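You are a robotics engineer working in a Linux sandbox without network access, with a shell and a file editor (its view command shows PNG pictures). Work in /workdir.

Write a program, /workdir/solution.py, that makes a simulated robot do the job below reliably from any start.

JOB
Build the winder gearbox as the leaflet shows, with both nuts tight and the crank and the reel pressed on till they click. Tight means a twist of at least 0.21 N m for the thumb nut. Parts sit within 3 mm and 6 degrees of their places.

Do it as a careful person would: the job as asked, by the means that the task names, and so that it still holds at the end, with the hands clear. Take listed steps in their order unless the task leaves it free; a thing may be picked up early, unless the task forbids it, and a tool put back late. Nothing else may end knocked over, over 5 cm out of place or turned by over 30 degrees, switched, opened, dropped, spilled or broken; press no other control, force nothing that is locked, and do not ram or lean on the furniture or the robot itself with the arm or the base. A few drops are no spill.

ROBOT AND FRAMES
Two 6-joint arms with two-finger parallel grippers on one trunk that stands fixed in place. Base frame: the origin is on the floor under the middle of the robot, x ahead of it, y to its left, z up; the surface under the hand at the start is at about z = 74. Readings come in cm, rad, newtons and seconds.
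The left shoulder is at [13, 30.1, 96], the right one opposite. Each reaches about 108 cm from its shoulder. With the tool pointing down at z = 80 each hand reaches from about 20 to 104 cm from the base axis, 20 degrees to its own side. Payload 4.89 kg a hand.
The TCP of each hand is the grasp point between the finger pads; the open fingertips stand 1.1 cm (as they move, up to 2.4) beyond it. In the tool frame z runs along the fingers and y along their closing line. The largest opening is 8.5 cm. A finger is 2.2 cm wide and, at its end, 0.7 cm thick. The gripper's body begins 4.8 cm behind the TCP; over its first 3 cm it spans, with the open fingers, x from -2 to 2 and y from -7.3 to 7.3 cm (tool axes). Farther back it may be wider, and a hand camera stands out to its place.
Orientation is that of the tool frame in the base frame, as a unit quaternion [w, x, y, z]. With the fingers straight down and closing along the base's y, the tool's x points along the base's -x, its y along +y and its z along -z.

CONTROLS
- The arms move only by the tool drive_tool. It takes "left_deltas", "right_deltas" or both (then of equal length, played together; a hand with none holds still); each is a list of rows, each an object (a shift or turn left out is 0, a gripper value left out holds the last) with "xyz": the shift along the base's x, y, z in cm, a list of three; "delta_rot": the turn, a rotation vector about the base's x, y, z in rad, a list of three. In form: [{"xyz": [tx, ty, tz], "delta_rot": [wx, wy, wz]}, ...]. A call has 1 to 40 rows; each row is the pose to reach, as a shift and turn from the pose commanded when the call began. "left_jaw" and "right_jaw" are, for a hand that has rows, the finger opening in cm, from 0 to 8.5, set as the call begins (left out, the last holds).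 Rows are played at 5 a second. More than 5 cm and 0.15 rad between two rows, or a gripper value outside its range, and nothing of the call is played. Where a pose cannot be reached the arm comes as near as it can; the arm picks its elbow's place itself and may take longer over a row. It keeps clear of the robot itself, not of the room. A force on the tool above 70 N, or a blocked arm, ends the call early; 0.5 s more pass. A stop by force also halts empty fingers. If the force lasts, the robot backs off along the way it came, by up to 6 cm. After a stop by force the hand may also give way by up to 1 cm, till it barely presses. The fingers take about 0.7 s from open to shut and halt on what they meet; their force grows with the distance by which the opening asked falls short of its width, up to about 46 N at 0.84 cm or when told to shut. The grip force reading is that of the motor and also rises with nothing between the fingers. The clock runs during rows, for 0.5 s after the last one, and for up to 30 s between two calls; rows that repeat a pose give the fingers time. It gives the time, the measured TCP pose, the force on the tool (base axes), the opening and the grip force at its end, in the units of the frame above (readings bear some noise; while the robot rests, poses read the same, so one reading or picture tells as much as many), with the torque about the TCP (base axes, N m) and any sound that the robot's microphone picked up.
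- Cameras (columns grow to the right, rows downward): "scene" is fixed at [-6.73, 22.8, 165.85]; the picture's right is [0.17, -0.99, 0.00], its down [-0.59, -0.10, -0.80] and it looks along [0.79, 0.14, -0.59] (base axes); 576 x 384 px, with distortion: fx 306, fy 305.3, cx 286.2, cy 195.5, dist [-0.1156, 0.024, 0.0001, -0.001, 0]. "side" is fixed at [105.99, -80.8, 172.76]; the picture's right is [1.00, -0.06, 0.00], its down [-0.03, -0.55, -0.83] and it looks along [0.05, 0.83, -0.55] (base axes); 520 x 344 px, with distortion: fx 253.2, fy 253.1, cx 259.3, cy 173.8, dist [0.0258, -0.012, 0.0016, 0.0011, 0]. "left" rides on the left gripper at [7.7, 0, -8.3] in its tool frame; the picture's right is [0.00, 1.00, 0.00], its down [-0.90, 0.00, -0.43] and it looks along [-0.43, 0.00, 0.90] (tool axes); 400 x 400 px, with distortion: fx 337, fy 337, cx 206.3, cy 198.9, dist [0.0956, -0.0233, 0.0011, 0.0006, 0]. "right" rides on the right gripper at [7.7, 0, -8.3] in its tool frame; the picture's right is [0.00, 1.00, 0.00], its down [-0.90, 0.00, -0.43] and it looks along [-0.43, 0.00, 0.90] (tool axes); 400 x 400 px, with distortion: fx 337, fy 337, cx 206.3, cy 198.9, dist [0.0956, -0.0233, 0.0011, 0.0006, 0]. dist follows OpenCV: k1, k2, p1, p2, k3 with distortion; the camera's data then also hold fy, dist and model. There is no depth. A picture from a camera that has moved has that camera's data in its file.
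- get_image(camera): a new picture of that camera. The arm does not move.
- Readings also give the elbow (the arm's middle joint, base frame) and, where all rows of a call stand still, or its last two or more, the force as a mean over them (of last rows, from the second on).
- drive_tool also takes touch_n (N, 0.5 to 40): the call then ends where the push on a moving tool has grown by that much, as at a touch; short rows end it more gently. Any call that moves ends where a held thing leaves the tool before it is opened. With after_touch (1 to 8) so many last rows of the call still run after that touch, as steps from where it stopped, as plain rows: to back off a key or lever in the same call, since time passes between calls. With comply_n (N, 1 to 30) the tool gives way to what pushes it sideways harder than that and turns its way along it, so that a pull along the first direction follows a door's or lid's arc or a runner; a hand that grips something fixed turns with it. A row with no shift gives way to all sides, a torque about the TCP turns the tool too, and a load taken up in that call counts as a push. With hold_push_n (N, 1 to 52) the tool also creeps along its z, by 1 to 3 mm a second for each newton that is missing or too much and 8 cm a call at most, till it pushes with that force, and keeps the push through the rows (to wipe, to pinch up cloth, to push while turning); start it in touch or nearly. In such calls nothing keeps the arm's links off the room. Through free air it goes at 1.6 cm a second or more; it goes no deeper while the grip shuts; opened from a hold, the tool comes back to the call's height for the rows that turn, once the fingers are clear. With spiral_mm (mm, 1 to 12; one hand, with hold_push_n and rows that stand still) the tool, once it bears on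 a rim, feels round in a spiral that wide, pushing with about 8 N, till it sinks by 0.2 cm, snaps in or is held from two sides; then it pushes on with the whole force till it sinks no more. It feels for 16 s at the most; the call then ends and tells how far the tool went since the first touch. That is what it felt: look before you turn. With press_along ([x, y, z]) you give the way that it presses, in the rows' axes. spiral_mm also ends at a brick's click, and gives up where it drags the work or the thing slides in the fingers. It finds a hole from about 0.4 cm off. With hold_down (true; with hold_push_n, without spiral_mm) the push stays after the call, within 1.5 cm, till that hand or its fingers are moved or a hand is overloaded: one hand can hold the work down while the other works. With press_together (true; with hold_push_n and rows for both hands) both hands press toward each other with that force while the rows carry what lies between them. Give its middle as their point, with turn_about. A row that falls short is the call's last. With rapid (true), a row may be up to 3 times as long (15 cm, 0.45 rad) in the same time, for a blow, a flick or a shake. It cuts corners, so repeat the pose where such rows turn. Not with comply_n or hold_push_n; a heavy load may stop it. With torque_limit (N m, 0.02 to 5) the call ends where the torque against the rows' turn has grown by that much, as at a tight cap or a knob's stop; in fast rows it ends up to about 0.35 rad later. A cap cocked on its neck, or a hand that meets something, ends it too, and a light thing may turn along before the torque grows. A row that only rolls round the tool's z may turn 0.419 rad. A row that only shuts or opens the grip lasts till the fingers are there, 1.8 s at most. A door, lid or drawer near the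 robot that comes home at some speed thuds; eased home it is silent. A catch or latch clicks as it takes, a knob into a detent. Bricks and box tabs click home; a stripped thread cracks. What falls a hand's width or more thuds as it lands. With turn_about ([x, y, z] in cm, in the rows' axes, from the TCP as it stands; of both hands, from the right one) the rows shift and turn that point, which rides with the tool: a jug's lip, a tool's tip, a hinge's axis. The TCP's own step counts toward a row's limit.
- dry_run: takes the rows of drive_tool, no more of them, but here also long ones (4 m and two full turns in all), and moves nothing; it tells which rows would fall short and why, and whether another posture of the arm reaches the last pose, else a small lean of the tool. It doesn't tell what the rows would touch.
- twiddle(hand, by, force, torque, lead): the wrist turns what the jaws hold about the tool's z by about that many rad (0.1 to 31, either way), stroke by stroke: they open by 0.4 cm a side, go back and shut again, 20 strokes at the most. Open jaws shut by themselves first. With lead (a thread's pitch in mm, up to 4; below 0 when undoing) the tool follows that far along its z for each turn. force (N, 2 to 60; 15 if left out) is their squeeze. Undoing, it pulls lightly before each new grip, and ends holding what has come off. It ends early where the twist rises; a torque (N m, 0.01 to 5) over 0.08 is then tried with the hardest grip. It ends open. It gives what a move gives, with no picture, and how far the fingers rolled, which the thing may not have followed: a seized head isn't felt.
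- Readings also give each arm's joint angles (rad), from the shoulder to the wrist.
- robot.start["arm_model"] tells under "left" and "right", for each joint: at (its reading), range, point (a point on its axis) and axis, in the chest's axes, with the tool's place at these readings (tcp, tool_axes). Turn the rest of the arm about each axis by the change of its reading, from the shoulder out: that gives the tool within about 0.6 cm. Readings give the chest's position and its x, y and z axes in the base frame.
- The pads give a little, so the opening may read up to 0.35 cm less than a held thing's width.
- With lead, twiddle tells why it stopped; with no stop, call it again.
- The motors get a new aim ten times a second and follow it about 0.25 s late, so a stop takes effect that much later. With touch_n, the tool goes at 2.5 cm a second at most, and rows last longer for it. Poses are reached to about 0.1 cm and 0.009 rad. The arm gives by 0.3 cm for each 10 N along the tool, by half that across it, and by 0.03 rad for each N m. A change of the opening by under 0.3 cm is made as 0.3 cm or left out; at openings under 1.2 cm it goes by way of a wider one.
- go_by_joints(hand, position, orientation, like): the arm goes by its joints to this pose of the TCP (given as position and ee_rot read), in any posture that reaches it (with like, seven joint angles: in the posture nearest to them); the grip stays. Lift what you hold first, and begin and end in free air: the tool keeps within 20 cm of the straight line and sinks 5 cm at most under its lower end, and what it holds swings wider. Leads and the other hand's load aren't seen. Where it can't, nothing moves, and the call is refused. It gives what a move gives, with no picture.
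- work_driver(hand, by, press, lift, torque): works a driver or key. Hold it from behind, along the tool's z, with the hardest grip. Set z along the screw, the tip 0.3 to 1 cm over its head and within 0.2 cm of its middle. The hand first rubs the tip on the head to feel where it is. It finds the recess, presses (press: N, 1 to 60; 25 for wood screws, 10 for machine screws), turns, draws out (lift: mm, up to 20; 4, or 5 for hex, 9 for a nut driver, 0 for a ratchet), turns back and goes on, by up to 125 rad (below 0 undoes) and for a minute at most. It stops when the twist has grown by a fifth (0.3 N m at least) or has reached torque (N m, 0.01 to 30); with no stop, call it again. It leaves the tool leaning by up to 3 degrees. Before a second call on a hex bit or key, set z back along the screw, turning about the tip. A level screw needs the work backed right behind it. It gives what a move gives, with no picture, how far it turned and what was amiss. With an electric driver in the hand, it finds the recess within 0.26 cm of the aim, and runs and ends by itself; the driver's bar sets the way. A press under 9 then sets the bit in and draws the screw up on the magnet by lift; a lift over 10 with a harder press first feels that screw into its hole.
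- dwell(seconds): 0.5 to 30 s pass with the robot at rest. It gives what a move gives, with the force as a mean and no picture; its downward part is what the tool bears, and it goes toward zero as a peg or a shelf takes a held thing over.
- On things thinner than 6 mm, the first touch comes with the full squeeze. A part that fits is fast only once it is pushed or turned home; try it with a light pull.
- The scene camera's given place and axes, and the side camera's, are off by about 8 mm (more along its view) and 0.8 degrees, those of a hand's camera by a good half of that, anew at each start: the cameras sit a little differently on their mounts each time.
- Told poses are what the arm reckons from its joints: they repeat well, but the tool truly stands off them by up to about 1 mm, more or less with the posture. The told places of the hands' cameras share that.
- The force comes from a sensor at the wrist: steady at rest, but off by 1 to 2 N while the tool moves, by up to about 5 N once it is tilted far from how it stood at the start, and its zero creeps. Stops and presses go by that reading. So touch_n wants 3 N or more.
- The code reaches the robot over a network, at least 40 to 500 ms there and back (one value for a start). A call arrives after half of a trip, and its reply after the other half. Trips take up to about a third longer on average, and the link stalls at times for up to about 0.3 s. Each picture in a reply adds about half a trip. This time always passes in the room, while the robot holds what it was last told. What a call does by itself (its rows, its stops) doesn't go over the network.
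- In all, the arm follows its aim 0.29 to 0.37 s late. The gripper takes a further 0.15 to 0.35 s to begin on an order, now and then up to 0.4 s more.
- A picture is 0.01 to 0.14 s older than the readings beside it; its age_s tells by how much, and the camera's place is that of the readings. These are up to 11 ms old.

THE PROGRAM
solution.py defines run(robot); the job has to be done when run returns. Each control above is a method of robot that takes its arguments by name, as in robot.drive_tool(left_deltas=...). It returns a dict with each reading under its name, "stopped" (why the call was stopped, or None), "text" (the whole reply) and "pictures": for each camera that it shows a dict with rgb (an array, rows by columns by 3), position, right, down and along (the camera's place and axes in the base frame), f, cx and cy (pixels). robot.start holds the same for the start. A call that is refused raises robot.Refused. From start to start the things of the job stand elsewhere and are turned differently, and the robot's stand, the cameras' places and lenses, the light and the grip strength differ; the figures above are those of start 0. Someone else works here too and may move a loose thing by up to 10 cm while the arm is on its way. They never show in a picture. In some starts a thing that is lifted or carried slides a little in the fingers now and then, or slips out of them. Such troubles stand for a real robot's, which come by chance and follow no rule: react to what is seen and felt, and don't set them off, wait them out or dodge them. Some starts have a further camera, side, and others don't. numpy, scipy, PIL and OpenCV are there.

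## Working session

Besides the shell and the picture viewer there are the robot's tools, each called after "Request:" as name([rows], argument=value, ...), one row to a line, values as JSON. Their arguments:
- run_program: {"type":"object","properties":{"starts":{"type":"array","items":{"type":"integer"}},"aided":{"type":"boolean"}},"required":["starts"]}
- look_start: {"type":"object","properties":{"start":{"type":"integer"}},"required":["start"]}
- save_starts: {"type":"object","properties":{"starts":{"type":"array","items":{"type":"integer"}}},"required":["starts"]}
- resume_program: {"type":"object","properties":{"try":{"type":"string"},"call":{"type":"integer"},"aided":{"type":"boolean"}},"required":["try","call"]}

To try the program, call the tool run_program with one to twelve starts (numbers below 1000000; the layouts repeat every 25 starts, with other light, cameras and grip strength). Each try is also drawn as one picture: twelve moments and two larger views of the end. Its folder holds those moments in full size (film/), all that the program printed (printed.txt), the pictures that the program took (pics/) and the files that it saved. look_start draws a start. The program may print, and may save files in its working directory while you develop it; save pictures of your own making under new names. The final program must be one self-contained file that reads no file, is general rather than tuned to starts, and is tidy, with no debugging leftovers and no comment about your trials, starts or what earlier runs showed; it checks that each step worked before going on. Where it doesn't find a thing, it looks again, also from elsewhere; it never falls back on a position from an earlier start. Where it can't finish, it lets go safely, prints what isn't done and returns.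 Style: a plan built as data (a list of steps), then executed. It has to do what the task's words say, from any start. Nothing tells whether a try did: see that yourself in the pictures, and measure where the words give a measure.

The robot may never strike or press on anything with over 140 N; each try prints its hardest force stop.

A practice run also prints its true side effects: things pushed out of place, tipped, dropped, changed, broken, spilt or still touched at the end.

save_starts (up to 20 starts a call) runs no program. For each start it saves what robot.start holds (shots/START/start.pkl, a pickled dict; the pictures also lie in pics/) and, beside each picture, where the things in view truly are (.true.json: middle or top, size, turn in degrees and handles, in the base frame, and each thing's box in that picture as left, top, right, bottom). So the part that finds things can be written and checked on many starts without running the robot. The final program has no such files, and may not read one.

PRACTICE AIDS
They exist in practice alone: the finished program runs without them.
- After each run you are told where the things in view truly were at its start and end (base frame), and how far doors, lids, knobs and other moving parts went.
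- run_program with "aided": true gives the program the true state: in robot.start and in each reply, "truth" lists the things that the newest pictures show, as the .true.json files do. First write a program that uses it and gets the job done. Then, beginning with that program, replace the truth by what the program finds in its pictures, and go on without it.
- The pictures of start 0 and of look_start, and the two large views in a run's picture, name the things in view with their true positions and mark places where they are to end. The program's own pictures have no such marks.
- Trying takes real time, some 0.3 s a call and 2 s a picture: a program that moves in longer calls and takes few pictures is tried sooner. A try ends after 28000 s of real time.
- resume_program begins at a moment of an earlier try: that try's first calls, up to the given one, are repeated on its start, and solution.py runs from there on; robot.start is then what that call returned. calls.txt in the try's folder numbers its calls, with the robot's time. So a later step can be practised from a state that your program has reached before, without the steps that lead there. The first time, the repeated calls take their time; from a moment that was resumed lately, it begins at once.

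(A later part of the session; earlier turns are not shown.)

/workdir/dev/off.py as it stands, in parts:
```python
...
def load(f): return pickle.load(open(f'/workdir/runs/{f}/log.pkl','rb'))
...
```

```bash
cd /workdir; cat src/f_see.py src/g_grasp.py
```

```text
# ---------------------------------------------------------------- finding parts in pictures

def ramp(values, zero, one):
    return np.clip((values - zero) / (one - zero), 0, 1)


def log_tones(view):
    red, green, blue = np.moveaxis(np.log(cv2.GaussianBlur(view.rgb, (0, 0), 0.6) + 6), -1, 0)
    return np.dstack([(red + green + blue) / 3, red - green, green - blue])


def wood_hue(views):
    """The board's hue in this camera, from views of the plate."""
    spots = np.array([[x, y, 0] for x in range(-12, 13) for y in (-5.5, 6, 7, 8)])
    samples = []
    for view in views:
        pixels = view.project(spots)
        samples += list(view.sample(log_tones(view), pixels)[view.within(pixels) & (pixels[:, 1] < 250)])
    return np.median(samples, 0)[1:]


def add_colours(view, hue):
    """Tells for each pixel how much it looks like each of the parts' colours, against the wood near it."""
    def spread(image, sigma):
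        small = cv2.resize(image, None, fx=0.25, fy=0.25, interpolation=cv2.INTER_AREA)
        return cv2.resize(cv2.GaussianBlur(small, (0, 0), sigma / 4), tuple(view.size))

    tones = log_tones(view)
    wood = np.zeros_like(tones) + np.float32([np.percentile(tones[..., 0], 75), *hue])
    for tolerance, sigma in (((0.9, 0.08, 0.14), 40), ((0.6, 0.07, 0.11), 14)):
        weight = np.float32(np.all(np.abs(tones - wood) < tolerance, -1))
        wood = (spread(tones * weight[..., None], sigma) + 0.01 * wood) / (spread(weight, sigma)[..., None] + 0.01)
    light, u, v = np.moveaxis(tones - wood, -1, 0)
    neutral = ramp(u + v, -0.07, -0.25) * ramp(u, -0.38, -0.26) * ramp(v, -0.55, -0.4)
    view.colours = {
        "red": ramp(u, 0.12, 0.45) * ramp(v - 0.35 * u, 0.1, -0.05),
        "orange": ramp(u, 0.08, 0.28) * ramp(v - 0.35 * u, -0.08, 0.04),
        "yellow": ramp(v, 0.1, 0.36) * ramp(u, 0.32, 0.2) * ramp(u, -0.25, -0.12),
        "green": ramp(u, -0.1, -0.35) * ramp(v, -0.12, 0),
        "blue": ramp(v, -0.25, -0.45) * ramp(u, -0.12, -0.22),
        "teal": ramp(u, -0.08, -0.2),
        "white": neutral * ramp(light, -0.65, -0.25),
        "black": np.maximum(neutral * ramp(light, 0.1, -0.15), ramp(light, -0.6, -1.0) * ramp(np.abs(u), 0.35, 0.2)),
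        "wood": ramp(np.abs(u), 0.13, 0.07) * ramp(np.abs(v), 0.22, 0.12) * ramp(light, -0.9, -0.6)}
    view.light, view.hidden = light.copy(), fingers_in(view, 2)


def round_kernel(width):
    return cv2.getStructuringElement(cv2.MORPH_ELLIPSE, (int(width) // 2 * 2 + 1,) * 2)


def shade(view, colour, gaps):
    """A colour's map with gaps of so many pixels closed; undecided where the fingers are."""
    key = colour, int(gaps) // 2
    if key not in view.shades:
        image = np.where(view.hidden, 0, view.colours[colour]).astype(np.float32)
        view.shades[key] = np.where(view.hidden, 0.4, cv2.morphologyEx(image, cv2.MORPH_CLOSE, round_kernel(gaps)))
    return view.shades[key]


class Sketch:
    """How a part at some pose looks in a view: a small picture of its colours' numbers."""
    VAGUE = 9

    def __init__(self, view, kind, pose):
        self.view, self.kind, self.pose = view, kind, pose
        self.scale = view.scale(pose(kind.middle))
        self.eye = pose.local(view.camera.p)
        pieces = []
        for solid in sorted(kind.solids, key=lambda s: s.half[2] - abs(s.middle[2] - self.eye[2])):
            number = 1 + kind.colours.index(solid.colour)
            if kind.shiny and abs(pose.axis[2]) > 0.6:
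                pieces += [(solid.cloud, self.VAGUE), (solid.head if self.eye[2] > 0 else solid.foot, number)]
            elif kind.shiny:
                pieces += [(solid.cloud, self.VAGUE), (solid.cloud * [0.88, 0.88, 1], number)]
            else:
                pieces.append((solid.cloud, number))
        self.pieces = [(cloud, view.project(pose(cloud)), number) for cloud, number in pieces]
        pixels = np.vstack([piece[1] for piece in self.pieces])
        self.band = max(2, round(0.3 * self.scale))
        self.corner = np.int32(np.floor(pixels.min(0))) - self.band - 2
        self.numbers = np.zeros(np.int32(pixels.max(0) - self.corner + self.band + 3)[::-1], np.uint8)
        for _, pixels, number in self.pieces:
            self.fill(self.numbers, pixels, number)

    def fill(self, image, pixels, number):
        cv2.fillConvexPoly(image, cv2.convexHull(np.int32((pixels - self.corner) * 16)), number, shift=4)

    def mouth(self, count=24):
        """The rim of the bore, if the camera looks into it."""
        above = self.eye[2] > self.kind.middle[2]
        centre, radius = above * self.kind.height * Z, self.kind.bores[int(above)]
        if not radius or unit(self.eye - centre)[2] * (1 if above else -1) < 0.3:
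            return None
        return Edges.circle(centre, radius, np.linspace(0, 2 * np.pi, count, endpoint=False), BRIGHTER)

    def likeness(self, reach):
        """How well the picture matches the sketch for each shift of up to `reach` pixels: 1 at best."""
        def compare(image, inside, around):
            size = np.array(self.numbers.shape[::-1]) + 2 * reach
            window = cv2.getRectSubPix(image, tuple(size), tuple(self.corner - reach + (size - 1) / 2))
            return cv2.matchTemplate(window, np.float32(inside - around / max(around.sum(), 1)), cv2.TM_CCORR)

        def beside(mask, width):
            return cv2.dilate(np.uint8(mask), round_kernel(2 * width)) > mask

        bore, mouth = np.zeros_like(self.numbers), self.mouth()
        if mouth is not None:
            self.fill(bore, self.view.project(self.pose(mouth.points)), 1)
        numbers, around = np.where(bore, self.VAGUE, self.numbers), beside(self.numbers > 0, self.band)
        area = max(np.sum((numbers > 0) & (numbers < self.VAGUE)), 1)
        total = sum(compare(shade(self.view, colour, self.kind.gaps * self.scale), (numbers == number) / area,
                            around if number == 1 else 0 * around)
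                    for number, colour in enumerate(self.kind.colours, 1))
        if mouth is None:
            return total
        darker = -compare(self.view.light, bore / bore.sum(), beside(bore > 0, 0.7 * self.band))
        return 0.75 * total + 0.25 * np.minimum(darker / 0.55, 0.9)

    def outline(self, number):
        """The edges where the colour with this number ends."""
        def number_at(pixels):
            columns, rows = np.int32(pixels - self.corner + 0.5).T
            return self.numbers[rows, columns]

        parts = []
        for cloud, pixels, _ in (piece for piece in self.pieces if piece[2] == number):
            hull = cv2.convexHull(np.float32(pixels), returnPoints=False)[:, 0]
            hull = np.append(hull, hull[0])
            length = np.r_[0, np.cumsum(np.linalg.norm(np.diff(pixels[hull], axis=0), axis=1))]
            stations = np.arange(1, length[-1], max(2.0, length[-1] / 60))
            index = np.searchsorted(length, stations) - 1
            a, b = hull[index], hull[index + 1]
            share = ((stations - length[index]) / np.diff(length)[index])[:, None]
            points, spots = cloud[a] + share * (cloud[b] - cloud[a]), pixels[a] + share * (pixels[b] - pixels[a])
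            normal = unit((pixels[b] - pixels[a])[:, ::-1] * [1, -1])
            normal *= np.sign(((spots - pixels.mean(0)) * normal).sum(1, keepdims=True))
            edges = Edges(points, unit(cloud[b] - cloud[a]), unit(points - cloud.mean(0)),
                          np.tile([-1.0, 0, 0], (len(points), 1)))
            parts.append(edges[(number_at(spots - 1.2 * normal) == number) & (number_at(spots + 2 * normal) != number)])
        return Edges.join(parts)

    def matches(self, reach):
        view, found = self.view, []
        for number, colour in enumerate(self.kind.colours, 1):
            image = 100 * shade(view, colour, self.kind.gaps * self.scale)[..., None].repeat(3, -1)
            found.append(Match(view, unhidden(view, self.outline(number), self.pose, view.hidden), self.pose, reach, image))
        if self.mouth() is not None:
            found.append(Match(view, unhidden(view, self.mouth(), self.pose, view.hidden), self.pose, reach))
        return found


def nudged(kind, pose, step):
    return pose.turned(step[3:], pose(kind.middle)).shifted(step[:3])


def refine(views, kind, pose, freedom, reaches=(0.4, 0.25, 0.15, 0.1)):
    """Fits a pose to the edges in the views.  Each row of `freedom` is a shift and turn that it may well be off by."""
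    start, values = pose, np.zeros(len(freedom))
    for reach in reaches:
        sketches = [Sketch(view, kind, pose) for view in views]
        matches = [match for sketch in sketches for match in sketch.matches(max(reach * sketch.scale, 1.5))]
        weights = np.concatenate([match.weight for match in matches])

        def misses(v):
            moved = nudged(kind, start, v @ freedom)
            return np.concatenate([match.misses(moved) for match in matches])

        now = misses(values)
        slopes = np.column_stack([(misses(values + 0.01 * e) - now) / 0.01 for e in np.eye(len(values))])
        step = np.zeros(len(values))
        for _ in range(4):
            trust = 0.3 * weights / (1 + ((now + slopes @ step) / max(reach * sketches[0].scale / 3, 0.6)) ** 2)
            step = -np.linalg.solve(slopes.T * trust @ slopes + np.eye(len(values)), slopes.T * trust @ now + values)
        values = values + step
        pose = nudged(kind, start, values @ freedom)
    return pose


def rating(views, kind, pose):
    """How well the views bear out the part at this pose: near 1 if they do, near 0 if not."""
    marks = []
    for view in views:
        sketch = Sketch(view, kind, pose)
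        matches = sketch.matches(1.5)
        support = sum(match.support(pose) for match in matches) / (sum(match.count for match in matches) + 3)
        marks.append(0.7 * sketch.likeness(0)[0, 0] + 0.3 * support)
    return float(np.mean(marks))


ANYHOW = np.diag([0.4, 0.4, 0.3, 0.3, 0.3, 0.3])
UPRIGHT = ANYHOW[[0, 1, 5]]


def guesses(views, kind, pixel, span):
    """For each stance, the pose near this pixel of the first view that matches all the views best."""
    first, found = views[0], []
    heights = np.arange(TABLE, PLATE_TOP + 3, 0.2)
    along_ray = lambda spot: np.array([first.on_plane([spot], 0)[0]]) * (1 - heights / first.camera.p[2])[:, None] \
        + first.camera.p * (heights / first.camera.p[2])[:, None]
    anchor = first.on_plane([pixel], 1.0)[0]
    for R in kind.stances():
        pose = Pose(anchor - R @ kind.middle, R)
        likeness = Sketch(first, kind, pose).likeness(span)
        _, best, _, shift = cv2.minMaxLoc(likeness)
        found.append((best, R, first.project(anchor) + shift - span))
    found.sort(key=lambda guess: -guess[0])
    upright = max((guess for guess in found if guess[1][2, 2] > 0.99), key=lambda guess: guess[0])
    rated = []
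    for best, R, spot in [upright] + [guess for guess in found[:25] if guess is not upright]:
        middles = along_ray(spot)
        marks = np.full(len(middles), best)
        for view in views[1:]:
            middle = middles[10]
            reach = int(2.2 * view.scale(middle))
            likeness = Sketch(view, kind, Pose(middle - R @ kind.middle, R)).likeness(reach)
            marks += view.sample(likeness, view.project(middles) - view.project(middle) + reach)
        gap = hovering(middles[:, None] + (kind.skin - kind.middle) @ R.T)
        marks = marks / len(views) - 0.08 * np.abs(gap)
        rated.append((marks.max(), Pose(middles[marks.argmax()] - R @ kind.middle, R)))
    return rated


def unrest(kind, pose):
    """A penalty for a pose in which the part would hang in the air, stick in the ground or fall over."""
    skin = pose(kind.skin)
    gaps = skin[:, 2] - ground(skin)
    feet = cv2.convexHull(np.float32(skin[gaps < gaps.min() + 0.35, :2]))
    overhang = -cv2.pointPolygonTest(feet, pose(kind.balance)[:2].tolist(), True)
    return float(0.08 * max(abs(gaps.min()) - 0.15, 0) + 0.1 * ramp(overhang, 0.3, 0.8))


def judge(views, kind, pose, standing):
    """The part as the views show it near this pose, standing flat on the ground or lying anyhow."""
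    if standing:
        pose = Pose([*pose.p[:2], ground(pose.p)], turn(heading(pose.R[:, 0]) * Z))
    pose = refine(views, kind, pose, UPRIGHT if standing else ANYHOW)
    if kind.reversible and pose.axis[2] < 0:
        pose = pose.turned(np.pi * pose.R[:, 0], pose(kind.middle))
    return Thing(kind, pose, rating(views, kind, pose) + 0.05 * standing - unrest(kind, pose))


def recognise(views, kind, pixel, span, least=0.35):
    """The part of this kind that the views show within `span` pixels of this pixel of the first, if any."""
    rated = guesses(views, kind, pixel, span)
    things, tried = [judge(views, kind, rated[0][1], True)] if rated[0][0] > least else [], []
    for mark, pose in sorted(rated, key=lambda guess: -guess[0]):
        apart = [np.linalg.norm(rotvec(other.R.T @ pose.R)) if not kind.is_round else
                 np.linalg.norm(other.axis - pose.axis) for other in tried]
        if mark > least and len(tried) < 5 and min(apart, default=1) > 0.3:
            tried.append(pose)
            things.append(judge(views, kind, pose, False))
    return max(things, key=lambda thing: thing.score, default=None)


ZONE = Solid((-46, 46), (-16, 27), (-5, 10))       # where loose parts may lie


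def shown(view, points):
    """Whether the view shows nearly all of these points."""
    pixels = view.project(points)
    return np.mean(view.within(pixels) & (view.sample(np.float32(view.hidden), pixels) < 0.5)) > 0.85


def spot_things(views, kinds, known, near=None, least=0.5):
    """The parts of these kinds that the first view shows besides the known things, fitted to all the views."""
    first, things = views[0], []
    scale = first.scale(first.on_plane([first.centre], 0)[0])
    for colour in dict.fromkeys(kind.colours[0] for kind in kinds):
        alike = (colour, None, "white", "black", "teal") if colour in ("white", "black") else (colour,)
        taken = [thing.pose(solid.cloud) for thing in known for solid in thing.kind.solids if solid.colour in alike]
        mask = np.uint8((first.colours[colour] > 0.5) & ~first.hidden & ~first.paint(taken, 3))
        mask = cv2.morphologyEx(mask, cv2.MORPH_OPEN, round_kernel(0.9 * scale if colour == "black" else 1)) > 0
        waiting = list(blobs(mask))
        while waiting:
            pixels = waiting.pop()
            spot = first.on_plane([pixels.mean(0)], 0.5)[0]
            area, extent = len(pixels) / first.scale(spot) ** 2, np.ptp(pixels, axis=0).max() / first.scale(spot)
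            if ZONE.distance(spot) > 0 or (near is not None and np.linalg.norm((spot - near[0])[:2]) > near[1]):
                continue
            found = [recognise(views, kind, pixels.mean(0), int(first.scale(spot) * max(0.4 * extent, 0.6 * kind.radius)))
                     for kind in kinds if kind.colours[0] == colour
                     and 0.13 * kind.radius ** 2 < area and 0.6 * kind.radius < extent < 4 * kind.radius + 1]
            best = max((thing for thing in found if thing), key=lambda thing: thing.score, default=None)
            if best and best.score > least:
                things += [best] if shown(first, best.pose(best.kind.cloud)) else []
                rest = np.zeros_like(mask)
                rest[pixels[:, 1], pixels[:, 0]] = True
                waiting += [blob for blob in blobs(rest & ~first.paint(best.clouds(), 3)) if len(blob) < 0.8 * len(pixels)]
    return things


def spot_clutter(views, known):
    """Boxes round whatever else stands about: patches of the table that no view shows as bare wood."""
    xs, ys = np.arange(-56, 56, 0.5), np.arange(-13, 26, 0.5)
    cells = np.dstack([*np.meshgrid(xs, ys), np.zeros((len(ys), len(xs)))])
    cells[..., 2] = ground(cells)
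    seen, bare = np.zeros((2, len(ys), len(xs)), bool)
    for view in views:
        pixels = view.project(cells)
        covered = view.hidden | view.paint([cloud for thing in known for cloud in thing.clouds()], 5)
        shown = view.within(pixels) & (view.sample(np.float32(covered), pixels) < 0.1)
        seen |= shown
        bare |= shown & (view.sample(view.colours["wood"], pixels) > 0.5)
    clutter = []
    for patch in blobs(cv2.morphologyEx(np.uint8(seen & ~bare), cv2.MORPH_OPEN, np.ones((3, 3), np.uint8))):
        centre, size, angle = cv2.minAreaRect(np.float32(cells[patch[:, 1], patch[:, 0], :2]))
        x, y = np.array(size) / 2 + 0.4
        box = Solid((-x, x), (-y, y), (TABLE, min(1 + 1.2 * min(x, y), 7.0)))
        clutter.append(Thing(Kind("clutter", [box]), Pose([*centre, 0], turn(np.radians(angle) * Z))))
    return clutter
# ---------------------------------------------------------------- room for the hand, and grips

def mirrored(rows):
    return np.array([[sx * x, sy * y, z] for x, y, z in rows for sx in (-1, 1) for sy in (-1, 1)])


def finger_points(jaw):
    """Points on the fingers in the tool frame, the corners of the tips first."""
    y, tip = jaw / 2, finger_tip(jaw)
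    return mirrored([(1.1, y, tip), (1.1, y + 0.7, tip), (0.4, y, tip), (0.4, y + 0.7, tip)]
                    + [(1.1, y + out, tip - back) for back in (0.6, 1.3, 2.2, 3.2) for out in (0, 0.7)]
                    + [(0.8, y + 1.35, tip - 1.2), (0.9, y + 1.6, tip - 2.3), (0.9, y + 1.6, tip - 3.5)])


def body_points(jaw):
    """Points on the knuckles, the gripper's body, the camera and the wrist in the tool frame."""
    y, tip = jaw / 2, finger_tip(jaw)
    ring = level(np.linspace(0, 2 * np.pi, 12, endpoint=False))
    return np.vstack([mirrored([(1.8, y + 1.4, tip - 4.0), (1.8, 0.8 * y + 3.1, tip - 4.3), (1.8, 5 + 0.5 * y, -4),
                                (1.8, 6.3 + 0.25 * y, -6.5), (1.8, 1.2, -4.8), (1.8, 3.5, -4.8)]),
                      [[x, side, z] for x, z in ((-5.3, -6.6), (-5.7, -10), (6.5, -8), (9, -8.2), (10, -11))
                       for side in (-2.2, 0, 2.2)],
                      3.8 * ring - 7.8 * Z, 4.5 * ring - 13 * Z, 6 * ring - 18 * Z, 7 * ring - 25 * Z])


def carried(p, R, points):
    """These points of the tool frame at each of the tool's poses."""
    return p[..., None, :] + np.einsum("...ij,nj->...ni", R, points)


class Terrain:
    """The height of everything on the bench, with its outline widened by each of three margins."""
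    CORNER, CELL, SHAPE = np.array([-65.0, -35.0]), 0.125, (720, 1040)
    TIGHT, LOOSE, WIDE = 0.15, 0.55, 1.3

    def __init__(self, things):
        clouds = sorted([BOARD.cloud] + [cloud for thing in things for cloud in thing.clouds()], key=lambda c: c[:, 2].max())
        ys = self.CORNER[1] + self.CELL * np.arange(self.SHAPE[0])
        back = np.clip(2.4 * (ys - 26), TABLE, 30)        # the leaflet and the partition behind the board
        self.maps = {}
        for margin in (self.TIGHT, self.LOOSE, self.WIDE):
            heights = np.full(self.SHAPE, TABLE, np.float32)
            for cloud in clouds:
                hull = cv2.convexHull(np.int32((cloud[:, :2] - self.CORNER) / self.CELL + 0.5))
                cv2.fillConvexPoly(heights, hull, cloud[:, 2].max())
                cv2.polylines(heights, [hull], True, cloud[:, 2].max(), int(2 * margin / self.CELL))
            self.maps[margin] = np.maximum(heights, back[:, None])

    def above(self, points, margin):
        """How high the lowest of each set of points stands over what is under it."""
        cells = np.int32((points[..., :2] - self.CORNER) / self.CELL + 0.5)
        rows, columns = np.clip(cells[..., 1], 0, self.SHAPE[0] - 1), np.clip(cells[..., 0], 0, self.SHAPE[1] - 1)
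        return (points[..., 2] - self.maps[margin][rows, columns]).min(-1)

    def room(self, p, R, jaws, margin):
        """The hand's least height over everything, at each pose of the tool."""
        fingers = np.vstack([finger_points(jaw) for jaw in jaws])
        return np.minimum(self.above(carried(p, R, fingers), margin),
                          self.above(carried(p, R, body_points(max(jaws))), self.WIDE) - 0.3)


@dataclass
class Grip:
    tool: Pose          # the tool in the part's frame
    width: float
    opening: float      # the opening before it is taken and after it is let go
    pitch: float        # the angle between the fingers and the part's axis


def band_grips(kind, band, pitch, turns):
    """The tool's poses in the part's frame that take this band at this pitch, and what each costs."""
    R = tool_axes(0.0, pitch * Y)
    reach = 0.8 + abs(np.sin(pitch))
    tips = np.array([[u, 0, v] for u in np.arange(-reach, reach + 0.01, reach / 6)
                     for v in np.arange(band.foot - 1.6, band.head + 1.2, 0.1 if abs(pitch) < 0.4 else 0.2)])
    line = np.array([[[u, 0, v] for v in np.linspace(band.foot, band.head, 12)] for u in (-band.spread, band.spread)])
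    on_pad = (line[None] - tips[:, None, None]) @ R
    depth = np.minimum(1.1 - np.abs(on_pad[..., 0]), np.minimum(-on_pad[..., 2], on_pad[..., 2] + 3.3))
    length = band.head - band.foot
    hold = np.clip(depth / 0.25, 0, 1).min(1).mean(1) * length / min(length, 2.0)
    cost = 3 * (1 - np.minimum(hold, 1)) + 0.5 * np.abs(on_pad[..., 0].mean((1, 2))) + 0.7 * abs(pitch) + band.cost
    p = tips - finger_tip(band.width) * R[:, 2]
    good = (hold > 0.2) & (carried(p, R, finger_points(band.width)[:8])[..., 2].min(-1) >= band.floor)
    spins = Rotation.from_rotvec(turns[:, None] * Z).as_matrix()
    return ((p[good] @ spins.transpose(0, 2, 1)).reshape(-1, 3) + band.x * X,
            np.repeat(spins @ R, good.sum(), 0), np.tile(cost[good], len(turns)))


def rated_grips(thing, terrain, arm, pitches, extra_cost=None):
    """The grips by which the arm can take the thing, the best first."""
    kind, rated = thing.kind, []
    turns = np.linspace(0, 2 * np.pi, 2 if kind is COVER else 24, endpoint=False)
    if kind.is_round:
        turns = turns + heading(thing.pose.local(thing.pose.p + np.cross(Y, thing.pose.axis) if thing.pose.tilt < 0.1
                                                 else thing.pose.p + Z))
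    for band in kind.bands:
        for pitch in pitches:
            p, R, cost = band_grips(kind, band, pitch, turns)
            where, axes = thing.pose(p), thing.pose.R @ R
            able = (axes[:, 2, 2] < -0.45) & arm.reaches(where + 2 * Z, axes) & arm.reaches(where, axes)
            able[able] = terrain.above(carried(where[able], axes[able], finger_points(band.width)[:8]), terrain.TIGHT) > 0.1
            if not able.any():
                continue
            p, R, cost, where, axes = (column[able] for column in (p, R, cost, where, axes))
            cost = cost + 0.6 * (1 + axes[:, 2, 2]) + np.abs(axes[:, 2, 1]) + 0.06 * np.abs(arm.posture(where, axes)[1])
            cost = cost + (extra_cost(p, R, band, pitch) if extra_cost else 0)
            rated += [(cost[i], p[i], R[i], band, pitch) for i in np.argsort(cost)[:600]]
    rated.sort(key=lambda row: row[0])
    found = []
    for first in range(0, len(rated), 500):
        chunk = rated[first:first + 500]
        for band in kind.bands:
            rows = [row for row in chunk if row[3] is band]
            if rows:
                found += checked_grips(thing, terrain, band, rows)
        found.sort(key=lambda row: row[0])
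        while found and (first + 500 >= len(rated) or found[0][0] <= chunk[-1][0]):
            yield found.pop(0)


def checked_grips(thing, terrain, band, rows):
    """Those of the grips whose way in is free of the part itself and of its neighbours."""
    cost, p, R = (np.array([row[i] for row in rows]) for i in range(3))
    found = []
    for spare, penalty in ((1.8, 0.0), (0.9, 0.4)):
        opening = min(band.width + spare, 8.5)
        way = np.stack([p - back * R[:, :, 2] for back in (0, 1.2, 2.4, 3.6)])
        hand = np.vstack([finger_points(opening), body_points(opening)[:24]])
        own = np.minimum(thing.kind.distance(carried(way, R, hand)).min((0, 2)),
                         thing.kind.distance(carried(p, R, finger_points(band.width + 0.6))).min(1))
        where, axes = thing.pose(way), thing.pose.R @ R
        tight, loose = (terrain.room(where, axes, (band.width, opening), margin).min(0)
                        for margin in (terrain.TIGHT, terrain.LOOSE))
        total = cost + penalty + 5 * np.maximum(0.25 - tight, 0) + 0.5 * (loose < 0.1)
        found += [(total[i], Grip(Pose(p[i], R[i]), band.width, opening, rows[i][4]))
                  for i in np.nonzero((own > 0.2) & (tight > 0.1))[0]]
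    return found


STEEPEST = np.radians([-60, 48])        # the tool's pitch over a flat top, camera above and camera below


def setting_down(pitch):
    """The part's axes when it is put down as nearly upright as a grip at this pitch allows."""
    return np.clip(pitch, *STEEPEST) - pitch


def drop_height(kind, p, R, width, pitch):
    """How far above a flat top a part must be let go, so that the hand in this grip stays clear of the top."""
    lean = Rotation.from_rotvec(-setting_down(pitch) * R[..., 1]).as_matrix()
    hand = carried(p, R, np.vstack([finger_points(width)[:8], body_points(width)[24:39]]))
    up = lean[..., 2, :]
    return np.maximum(0.15 + (up @ kind.cloud.T).min(-1) - np.einsum("...ni,...i->...n", hand, up).min(-1), 0)
```

```bash
cd /workdir; cat dev/xp.py dev/bx.sh dev/off.py dev/t_sur.py dev/t_rec.py; cat dev/m3.py dev/m4.py dev/ex3.py
```

```text
# ---- experiment helpers (development only)
import pickle, os, time
np.set_printoptions(precision=2, suppress=True, linewidth=170)
class Spy:
    def __init__(s, robot):
        s.r=robot; s.Refused=robot.Refused; s.start=robot.start; s.n=0; s.log=[]; s.truth=robot.start.get('truth') or []; s.state=robot.start; s.tag=''
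    def __getattr__(s, name):
        f=getattr(s.r,name)
        def g(**kw):
            o=f(**kw); s.n+=1
            if o.get('truth') is not None: s.truth=o['truth']
            if name=='get_image':
                c=kw['camera']; s.log.append(dict(n=s.n,name=s.tag,cam=c,pic=o['pictures'][c],state={k:v for k,v in s.state.items() if k not in('pictures','truth','arm_model')},truth=s.truth))
            elif 'time' in o: s.state=o
            return o
        return g
def save_state(spy, arm, name, extra=None):
    d={k:v for k,v in vars(arm).items() if k not in('robot','reply')}
    d={k:(('P',v.p,v.R) if isinstance(v,Pose) else v) for k,v in d.items()}
    pickle.dump(dict(arm=d,n=spy.n,extra=extra),open(f'state_{name}.pkl','wb')); print('STATE',name,'call',spy.n)
def load_state(spy, path):
    s=pickle.load(open(path,'rb')); arm=Arm.__new__(Arm)
    for k,v in s['arm'].items(): setattr(arm,k,Pose(v[1],v[2]) if isinstance(v,tuple) and v[0]=='P' else v)
    arm.robot=spy; arm.reply=spy.start; spy.n=s['n']; return arm,s['extra']
def dump(spy,arm):
    if spy.log: spy.log[0]['cal']=(arm.frame.p,arm.frame.R,arm.mount.p,arm.mount.R)
    pickle.dump(spy.log,open('log.pkl','wb'))
def truths(spy,arm,name,near=None,r=3):
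    T=[(arm.frame.local(t['centre']),t) for t in spy.truth if t['name']==name]
    if near is not None: T=[x for x in T if np.linalg.norm(x[0][:2]-np.array(near)[:2])<r]
    return T
def tell(spy,arm,name,near=None):
    return [(c.round(2).tolist(),t.get('tilt'),t.get('yaw')) for c,t in truths(spy,arm,name,near)]
def brief(arm):
    t=arm.reply['text']; keep=[l.split('; the commanded')[0] for l in t.split('\n') if not l.startswith(('left_','right_','chest','time','left joints','right joints'))]
    return f"{arm.pose.p} F{arm.force.round(1)} w{arm.jaw:.2f} | "+' '.join(keep)[:260]
def setup(spy):
    c=[t for t in spy.truth if t['name']=='acrylic cover'][0]
    K=turn(np.radians(c['yaw'])*Z); o=np.array(c['centre'])-12*K[:,1]; o[2]=75
    h,g=('left','right') if o[1]>0 else ('right','left')
    other=Arm(spy,g); other.go(Pose([40,-35 if g=='right' else 35,105],DOWN))
    arm=Arm(spy,h); arm.frame=Pose(o,K); views=[]
    for spin,pitch,dist,w in [(-90,0,30,8.5),(-90,20,26,2),(0,-15,25,4),(90,0,25,8.5)]:
        R=tool_axes(np.radians(spin))@turn(np.radians(-pitch)*Y)
        cam=Pose([0,0,0],R)@MOUNT; p=2*Z-dist*cam.axis-cam.p
        arm.go(Pose(p,R),jaw=w,settle=2); spy.tag='base'; views.append(arm.look())
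    arm.frame,arm.mount,q=calibrate(views,arm.frame,MOUNT); print('cal',round(q,2),arm.frame.p-o,arm.mount.p-MOUNT.p)
    return arm
def settle(arm,goal,n=2):
    for _ in range(n):
        v=arm.look()
        if np.linalg.norm(v.tool.p-goal.p)<0.04 and np.linalg.norm(rotvec(v.tool.R@goal.R.T))<0.003: break
        arm.go(goal)
def xpick(spy,arm,name,near,width,tip,h,axis=Z,spin=0.0,extra=1.6,u=0):
    "returns grip: pose of part (origin bottom centre) in tool frame"
    c=np.array(near,float); axis=unit(axis); lean=0
    Rp=turn(swing(Z,axis))@turn(spin*Z)
    while True:
        Rt=Rp@tool_axes(0,lean*Y)
        if arm.reaches(c+8*axis,Rt) or lean>0.7: break
        lean+=0.05
    def tool(c): 
        b=c-h/2*axis
        return Pose(b,Rp),Pose(b+u*Rp[:,0]+(tip+1.1*np.sin(lean))*axis-finger_tip(width)*Rt[:,2],Rt)
    P,T=tool(c); up=arm.aim; arm.go(Pose([*up.p[:2],max(up.p[2],15)],up.R),Pose([*T.p[:2],15],Rt),T.shifted(4.5*axis),jaw=width+extra); spy.tag='hover '+name; arm.look()
    t=truths(spy,arm,name,c,1.5)
    if t: P,T=tool(t[0][0])
    arm.go(T.shifted(1*axis),T,step=1.5); arm.set_jaw(0); print(name,'grip',round(lean,2),brief(arm))
    grip=arm.pose.inverse()@P
    arm.go(T.shifted(1*axis),step=.5); arm.go(Pose([*T.p[:2],15],Rt)); 
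    return grip
def xplace(spy,arm,name,grip,x,seat,entry,width,off=(0,0),spin=0.0,push=10,release=True):
    at=lambda z: Pose([x+off[0],off[1],z],turn(spin*Z))@grip.inverse()
    arm.go(at(10),at(entry+0.5)); spy.tag='over '+name; settle(arm,at(entry+.5)); print(' over',tell(spy,arm,name,[x,0]))
    z=lambda: (arm.pose@grip).p[2]
    for k in range(3):
        g=arm.aim; arm.go(g.shifted((seat-.35-z())*Z),step=0.2,touch_n=5); print(' down',round(z()-seat,2),brief(arm)[:70])
        if z()<seat+.1: break
        arm.drive([arm.aim]*3,hold_push_n=push,spiral_mm=3,press_along=(-Z).tolist()); print(' spiral',round(z()-seat,2),brief(arm))
        if z()<seat+.1: break
    if release:
        arm.set_jaw(width+1); arm.go(arm.aim.shifted(5*Z)); spy.tag='done '+name; arm.look(); print(' done',tell(spy,arm,name,[x,0]))
def xrest(spy,arm,name,grip,spot,width,spin=0.0):
    at=lambda z: Pose([*spot,z],turn(spin*Z))@grip.inverse()
    arm.go(at(10),at(0.8)); arm.go(at(-.4),step=.2,touch_n=4); print(' rest',(arm.pose@grip).p)
    arm.set_jaw(width+1.5); arm.go(arm.aim.shifted(6*Z)); spy.tag='rest '+name; arm.look(); t=tell(spy,arm,name,spot); print(' rested',t); return t[0][0]
#!/bin/bash
# build an experiment: bx.sh dev/file.py
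cd /workdir; cat src/[a-y]_*.py dev/xp.py "$@" > solution.py; python3 -c "import ast;ast.parse(open('solution.py').read())"
import sys,glob,pickle,time;sys.path.insert(0,'/workdir/dev')
from mont import *
for f in sorted(glob.glob('/workdir/src/[a-y]_*.py')): exec(compile(open(f).read(),f,'exec'))
np.set_printoptions(precision=3,suppress=True,linewidth=170)
def load(f): return pickle.load(open(f'/workdir/runs/{f}/log.pkl','rb'))
def mkview(l,frame=Pose(),mount=MOUNT): return View(l['pic'],l['state'][l['cam']+'_gripper_width'],frame,mount)
def canvas(v,c=None,half=200,s=2,gamma=0.8):
    c=np.array([199.5,199.5]) if c is None else np.round(c)+.5
    im=cv2.getRectSubPix(np.uint8(255*(v.rgb[:,:,::-1]/255)**gamma),(2*half,2*half),(float(c[0]),float(c[1])))
    im=cv2.resize(im,None,fx=s,fy=s,interpolation=cv2.INTER_CUBIC)
    def dots(px,col=(0,0,255),r=1):
        for q in np.reshape(px,(-1,2)): cv2.circle(im,tuple(np.int32((((q-c)+half)*s-.5)*16)),int(r*16),col,-1,cv2.LINE_AA,4)
    return im,dots
DS=[0,2,3,9,10,15,18,21]
CAL={k:(Pose(*v[:2]),Pose(*v[2:])) for k,v in pickle.load(open('/workdir/dev/cal.pkl','rb')).items()}
def closes(name):
    "yields (start, truth thing, centre in kit frame, [views])"
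    for st in DS:
        L=load(f'007_start{st}'); f,m=CAL[st]; C=[l for l in L if l['name']=='close' and l['part']['name']==name]
        for a,b in zip(C[::2],C[1::2]): yield st,a['part'],f.local(a['part']['centre']),[mkview(a,f,m),mkview(b,f,m)]
NAMES={'crank gear':CRANK_GEAR,'double gear':DOUBLE_GEAR,'reel gear':REEL_GEAR,'short spacer':SHORT_SPACER,'long spacer':LONG_SPACER,'metal pillar':PILLAR,'thumb nut':NUT,'crank':CRANK,'take-up reel':REEL,'steel axle':AXLE}
HUE={}
def hue_of(st):
    if st not in HUE: HUE[st]=wood_hue([mkview(l,*CAL[st]) for l in load(f'007_start{st}')[:4]])
    return HUE[st]
def overlay(v,kind,pose,half=None,s=None,gamma=.8):
    half=half or int(1.25*kind.radius*v.scale(pose(kind.middle))); im,d=canvas(v,v.project(pose(kind.middle)),half,s or 110/half,gamma); sk=Sketch(v,kind,pose)
    for k in range(len(kind.colours)): d(v.project(pose(sk.outline(k+1).points)),(255,0,255) if k==0 else (255,255,0),.8)
    if sk.mouth() is not None: d(v.project(pose(sk.mouth().points)),(0,255,0),.8)
    return im
exec(open('/workdir/dev/off.py').read())
from multiprocessing import Pool
def parts(v,t):
    sk=Sketch(v,t.kind,t.pose);m=sk.matches(1.5); return float(sk.likeness(0)[0,0]),sum(x.support(t.pose) for x in m)/(sum(x.count for x in m)+3)
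def job(st):
    cv2.setNumThreads(1)
    L=load(f'007_start{st}');f,m=CAL[st];t0=time.time()
    V=[mkview(l,f,m) for l in L if l['name']=='survey']
    known=[FIXTURES,Thing(COVER,Pose(COVER_REST))]+[Thing(AXLE,Pose(p)) for p in RACK_HOLES]
    things=[]
    for v in V:
        add_colours(v,hue_of(st)); found=spot_things([v],[k for k in LOOSE_KINDS if k is not AXLE],known,least=.4)
        for t in found: t.info=parts(v,t)
        things+=found
    keep=[]
    for t in sorted(things,key=lambda t:-t.score):
        if all(np.linalg.norm((t.middle-k.middle)[:2])>max(1.2,.7*max(t.kind.radius,k.kind.radius)) for k in keep): keep.append(t)
    out=[]
    for k in keep:
        T=[t for t in L[0]['known'] if NAMES.get(t['name']) is k.kind and np.linalg.norm(f.local(t['centre'])-k.middle)<1.5]
        out.append((k.kind.name,bool(T),k.score,*k.info,np.degrees(k.pose.tilt),st,*k.middle))
    return out,time.time()-t0
R=Pool(2).map(job,DS);O=[o for r,_ in R for o in r];print([round(t) for _,t in R])
for k in LOOSE_KINDS:
    T=sorted([o for o in O if o[0]==k.name and o[1]],key=lambda o:o[2]);F=sorted([o for o in O if o[0]==k.name and not o[1]],key=lambda o:-o[2])
    f=lambda o:f"{o[2]:.2f}({o[3]:.2f},{o[4]:.2f},T{o[5]:.0f},s{o[6]}@{o[7]:.0f},{o[8]:.0f})"
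    print(k.name,len(T),'TRUE',*map(f,T[:3]),'\n      FALSE',*map(f,F[:4]))
exec(open('/workdir/dev/off.py').read())
ims=[];lab=[];FIT={}
for name in (sys.argv[1:] or [n for n in NAMES if n!='steel axle']):
    k=NAMES[name];o=[];t0=time.time();FIT[name]=[]
    for st,t,c,V in closes(name):
        for v in V: add_colours(v,hue_of(st))
        th=recognise(V,k,V[0].project(c)+[3,-2],15)
        if th is None: print(name,st,'none');continue
        e=th.middle-c; tl=np.degrees(th.pose.tilt); FIT[name].append((st,th.pose.p,th.pose.R))
        o.append((*e,tl-t['tilt'],th.score))
        if np.linalg.norm(e)>.25 or abs(tl-t['tilt'])>5 or th.score<.65: print('  ',name,st,e,'tilt',round(tl),t['tilt'],round(th.score,2))
        if len(sys.argv)>1 and len(ims)<42: ims+=[overlay(v,k,th.pose) for v in V];lab+=[f'{st} {th.score:.2f} T{tl:.0f}/{t["tilt"]}']*2
    o=np.array(o);print(name,len(o),'med',np.median(o,0),'absmax',abs(o).max(0)[:4],'min score',o[:,4].min().round(2),'t',round((time.time()-t0)/len(o),2))
if ims: mont(ims,6,'dev/a.png',1,lab)
else: pickle.dump(FIT,open('dev/fit.pkl','wb'))
def run(robot):
    spy=Spy(robot); arm,_=load_state(spy,'/workdir/runs/009_start0/state_spacers.pkl'); spy.n=140; arm.look()
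    try:
        g=xpick(spy,arm,'double gear',[-35.4,3.8,.7],5.1,-.35,2,axis=[-.28,0,.96],u=-.6); c=xrest(spy,arm,"double gear",g,[-19,2],5.1)
        g=xpick(spy,arm,'double gear',c,3.15,1.15,2); xplace(spy,arm,'double gear',g,1.9,3,5.8,3.15)
        g=xpick(spy,arm,'short spacer',[31.9,7.4,.5],1.4,.2,1); xplace(spy,arm,'short spacer',g,-1.9,4,5.8,1.4)
        g=xpick(spy,arm,'reel gear',[-11,-9.8,1.55],1.45,1.3,3.1); xplace(spy,arm,'reel gear',g,5.7,4,5.8,1.45)
        g=xpick(spy,arm,'metal pillar',[23,6.3,1.55],1.8,1.2,3.1); xplace(spy,arm,'metal pillar',g,-11,2,7.2,1.8)
        g=xpick(spy,arm,'metal pillar',[35.2,9.3,.55],1.8,1.4,3.1); xplace(spy,arm,'metal pillar',g,11,2,7.2,1.8)
        save_state(spy,arm,'pillars')
        g=xpick(spy,arm,'acrylic cover',[0,12,1.5],5.2,-.5,.6); xplace(spy,arm,'acrylic cover',g,0,5.1,7.2,5.2)
        save_state(spy,arm,'cover')
    finally: dump(spy,arm)
def xnut(spy,arm,g,x):
    at=lambda z: Pose([x,0,z])@g.inverse()
    arm.go(at(10),at(7.8)); spy.tag='over nut'; settle(arm,at(7.8)); z=lambda: (arm.pose@g).p[2]
    arm.go(at(6),step=.15,touch_n=4); print(' down',round(z(),2),brief(arm)[:60])
    arm.drive([arm.aim]*3,hold_push_n=6,spiral_mm=2) if x>0 else None; print(' sp',round(z(),2),brief(arm))
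    for k in range(4):
        t0=arm.reply['time']; arm.call('twiddle',hand=arm.hand,by=12.5,force=15,torque=0.3,lead=1.25)
        print(' tw',round(z(),2),round(arm.reply['time']-t0),brief(arm)); spy.tag='twiddle'; arm.look(); print('   ',tell(spy,arm,'thumb nut',[x,0]))
        if k==0: print(arm.reply['text'][-500:],[k for k in arm.reply if not k.startswith(('left_','right_'))])
        if arm.reply['stopped']: break
    arm.go(arm.aim.shifted(6*Z),jaw=4.5); arm.look()
def run(robot):
    spy=Spy(robot); arm,_=load_state(spy,'/workdir/runs/011_start0/state_cover.pkl'); arm.look()
    try:
        g=xpick(spy,arm,'thumb nut',[23.9,-1.6,.75],2.8,.55,1.5); xnut(spy,arm,g,-11.2)
        save_state(spy,arm,'nut1')
    finally: dump(spy,arm)
def plan_view(b,h,T,dist,spin,px=(206,185)):
    k=b.kin[h]; out=unit(np.r_[(T-k.hub)[:2],0]); ax=np.cross([0,0,-1.],out)
    c=unit([(px[0]-206.3)/337,(px[1]-198.9)/337,1]); Ct=Rot.from_rotvec([-0.3488,-0.3488,1.5424]).as_matrix()
    for lean in range(0,50,5):
        R=rv(ax*np.radians(lean))@Rz(spin)@DOWN
        p=T-R@(CAMP+dist*Ct@c)
        low=min((p+R@[0,s*4.6,1.1])[2] for s in(-1,1))
        if low<84: p=p-R@Ct@c*(84-low)/abs((R@Ct@c)[2])
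        if k.solve(p,R)[0]>1.5: break
    return p,R
def run(robot):
    t0=time.time()
    b=Bot(robot); o,K=kit_from_truth(b.truth)
    h,g=('left','right') if o[1]>0 else ('right','left')
    b.move(g,[40,-35 if g=='right' else 35,105])
    a0=np.arctan2(K[1,1],K[0,1]); T=o+[0,0,2]; known=[]
    def note():
        for t in b.truth:
            if not any(t['name']==q['name'] and np.linalg.norm(np.subtract(t['centre'],q['centre']))<.5 for q in known): known.append(t)
    note()
    for az,tilt,dist,w in [(0,25,30,8.5),(0,45,26,2),(90,10,25,4),(180,25,25,8.5)]:
        p,R=view(T,dist,a0+np.radians(az),np.radians(tilt))
        b.move(h,p,R,jaw=w,hold=2); b.pic(h,'base'); note()
    for x,y in [(-32,-4),(-30,10),(-11,14),(-11,-4),(11,-4),(11,15),(30,14),(30,-4)]:
        T=o+K@[x,y,0]; sp=np.arctan2(*(T-b.kin[h].hub)[1::-1])
        b.move(h,*plan_view(b,h,T,33,sp,(206,160))); b.pic(h,'survey'); note()
    parts=[t for t in known if t['name'] in ('crank gear','short spacer','long spacer','double gear','reel gear','metal pillar','thumb nut','crank','take-up reel')]
    parts+=[t for t in known if t['name']=='steel axle'][1:2]
    parts.sort(key=lambda t:-(np.array(t['centre'])-o)@K[:,0])
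    for t in parts:
        T=np.array(t['centre']); sp=np.arctan2(*(T-b.kin[h].hub)[1::-1])
        for px in (106,306):
            b.move(h,*plan_view(b,h,T,20,sp,(px,170))); b.pic(h,'close'); b.log[-1]['part']=t
    b.log[0]['known']=known; b.log[0]['kit']=(o,K)
    b.save(); print(len(parts),time.time()-t0)
```

View /workdir/start0/pics/000_scene.png

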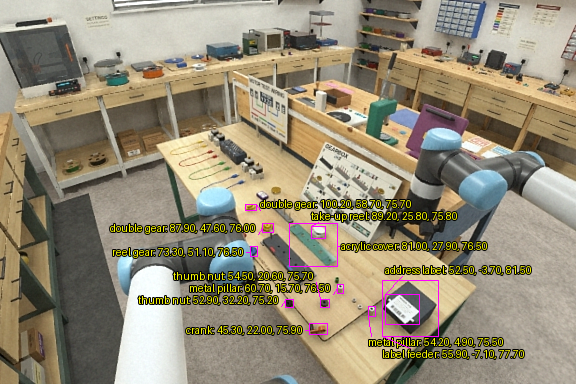

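```bash
cd /workdir; df -h . | tail -1; du -sh runs; ls runs/012_start0 runs/012_start0/pics | head -30; python3 - <<'E'
import pickle,numpy as np,glob,json
for s in range(25):
    d=pickle.load(open(f'shots/{s}/start.pkl','rb'))
    T={}
    for f in glob.glob(f'shots/{s}/pics/*.true.json')+glob.glob(f'shots/{s}/*.true.json'):
        j=json.load(open(f)); j=j['things'] if isinstance(j,dict) else j
        for t in j: T[t['name']]=t
    c=T.get('acrylic cover')
    print(s,d['left_position'],d['right_position'],np.round(d['left_ee_rot'],1),c and (c['centre'],c['yaw']))
print(list(d.keys()))
E
tail -5 runs/012_start0/printed.txt
```

```text
/dev/vda        252G  1.9G   80G   3% /
446M	runs
runs/012_start0:
calls.txt
film
film.png
log.pkl
pics
printed.txt
solution.py
state_nut1.pkl

runs/012_start0/pics:
281_left.json
281_left.png
282_left.json
282_left.png
284_left.json
284_left.png
291_left.json
291_left.png
293_left.json
293_left.png
298_left.json
298_left.png
301_left.json
301_left.png
304_left.json
304_left.png
306_left.json
306_left.png
308_left.json
0 [38.44, 45.52, 99.75] [56.01, 0.8, 109.34] [-0.  0.  1. -0.] ([81.0, 27.9, 76.5], -135.0)
1 [44.42, 55.39, 99.76] [55.97, 3.04, 103.62] [0. 0. 1. 0.] ([81.0, 20.9, 76.5], -135.0)
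2 [56.06, -0.54, 103.22] [48.86, -53.75, 106.94] [ 0. -0.  1.  0.] ([72.0, -42.5, 76.5], -180.0)
3 [60.93, 52.61, 105.14] [55.76, -4.89, 107.78] [0. 0. 1. 0.] ([81.0, 20.9, 76.5], -135.0)
4 [41.67, 49.48, 105.03] [47.11, 5.35, 107.84] [0. 0. 1. 0.] ([81.0, 20.9, 76.5], -135.0)
5 [46.96, 44.33, 104.92] [56.03, 1.21, 106.26] [0. 0. 1. 0.] ([81.0, 20.9, 76.5], -135.0)
6 [48.1, 40.54, 106.3] [56.01, -0.83, 103.1] [0. 0. 1. 0.] ([81.0, 20.9, 76.5], -135.0)
7 [44.88, 46.51, 99.25] [47.45, -0.89, 109.87] [-0.  0.  1.  0.] ([81.0, 20.9, 76.5], -135.0)
8 [47.43, 44.1, 101.43] [55.79, -5.37, 108.39] [ 0. -0.  1.  0.] ([84.5, 17.3, 76.5], -135.0)
9 [44.7, 64.16, 102.75] [46.81, 7.49, 101.08] [0. 0. 1. 0.] ([77.4, 31.5, 76.5], -135.0)
10 [37.9, 48.0, 101.8] [56.02, -0.67, 103.37] [0. 0. 1. 0.] ([81.0, 20.9, 76.5], -135.0)
11 [52.03, 53.56, 104.75] [56.0, 0.59, 105.52] [0. 0. 1. 0.] ([81.0, 20.9, 76.5], -135.0)
12 [55.89, 3.72, 109.17] [49.8, -48.36, 105.27] [ 0.  0.  1. -0.] ([72.0, -42.5, 76.5], -180.0)
13 [43.95, 52.12, 102.69] [55.97, -2.5, 105.84] [ 0. -0.  1. -0.] ([81.0, 20.9, 76.5], -135.0)
14 [49.94, 46.63, 108.94] [56.06, -0.87, 105.52] [-0.  0.  1.  0.] ([81.0, 20.9, 76.5], -135.0)
15 [48.69, 45.02, 107.2] [56.02, -1.01, 105.19] [-0.  0.  1.  0.] ([81.0, 20.9, 76.5], -135.0)
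16 [47.88, 52.04, 108.66] [55.86, 4.41, 103.54] [0. 0. 1. 0.] ([77.4, 31.5, 76.5], -135.0)
17 [54.87, 48.86, 108.12] [56.01, 0.85, 109.57] [0. 0. 1. 0.] ([81.0, 20.9, 76.5], -135.0)
18 [43.13, 51.4, 108.77] [55.84, 4.75, 105.55] [0. 0. 1. 0.] ([81.0, 20.9, 76.5], -135.0)
19 [44.75, 44.19, 101.61] [55.77, 5.0, 103.01] [0. 0. 1. 0.] ([84.5, 24.4, 76.5], -135.0)
20 [44.32, 41.08, 104.0] [56.01, 1.34, 108.81] [0. 0. 1. 0.] ([81.0, 20.9, 76.5], -135.0)
21 [48.84, 51.9, 103.5] [56.08, 0.15, 101.96] [ 0.  0.  1. -0.] ([77.4, 31.5, 76.5], -135.0)
22 [55.74, 51.64, 106.3] [55.98, -1.32, 103.38] [0. 0. 1. 0.] ([81.0, 20.9, 76.5], -135.0)
23 [57.68, 56.04, 110.04] [56.03, -0.54, 103.18] [ 0.  0.  1. -0.] ([81.0, 20.9, 76.5], -135.0)
24 [56.07, -0.84, 106.96] [55.79, -52.6, 105.04] [0. 0. 1. 0.] ([72.0, -42.5, 76.5], -180.0)
['stopped', 'text', 'time', 'left_position', 'left_ee_rot', 'left_contact_force', 'left_torque', 'left_gripper_width', 'left_gripper_force', 'left_joint angles', 'left_elbow', 'right_position', 'right_ee_rot', 'right_contact_force', 'right_torque', 'right_gripper_width', 'right_gripper_force', 'right_joint angles', 'right_elbow', 'chest position', 'chest axes', 'pictures', 'arm_model']
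 tw 5.88 54 [-11.16  -0.04   8.79] F[-0.7 -0.1  0. ] w4.12 | fingers rolled: 12.497 strokes: 5
    [([-11.24, 0.01, 6.45], 0, 136.0)]
 tw 5.87 23 [-11.17  -0.06   8.78] F[-0.5 -0.2 -0.2] w4.12 | fingers rolled: 0.297 strokes: 2 stopped: the twist at the wrist rose to the torque asked for
    [([-11.24, 0.01, 6.45], 0, 113.0)]
STATE nut1 call 260
```

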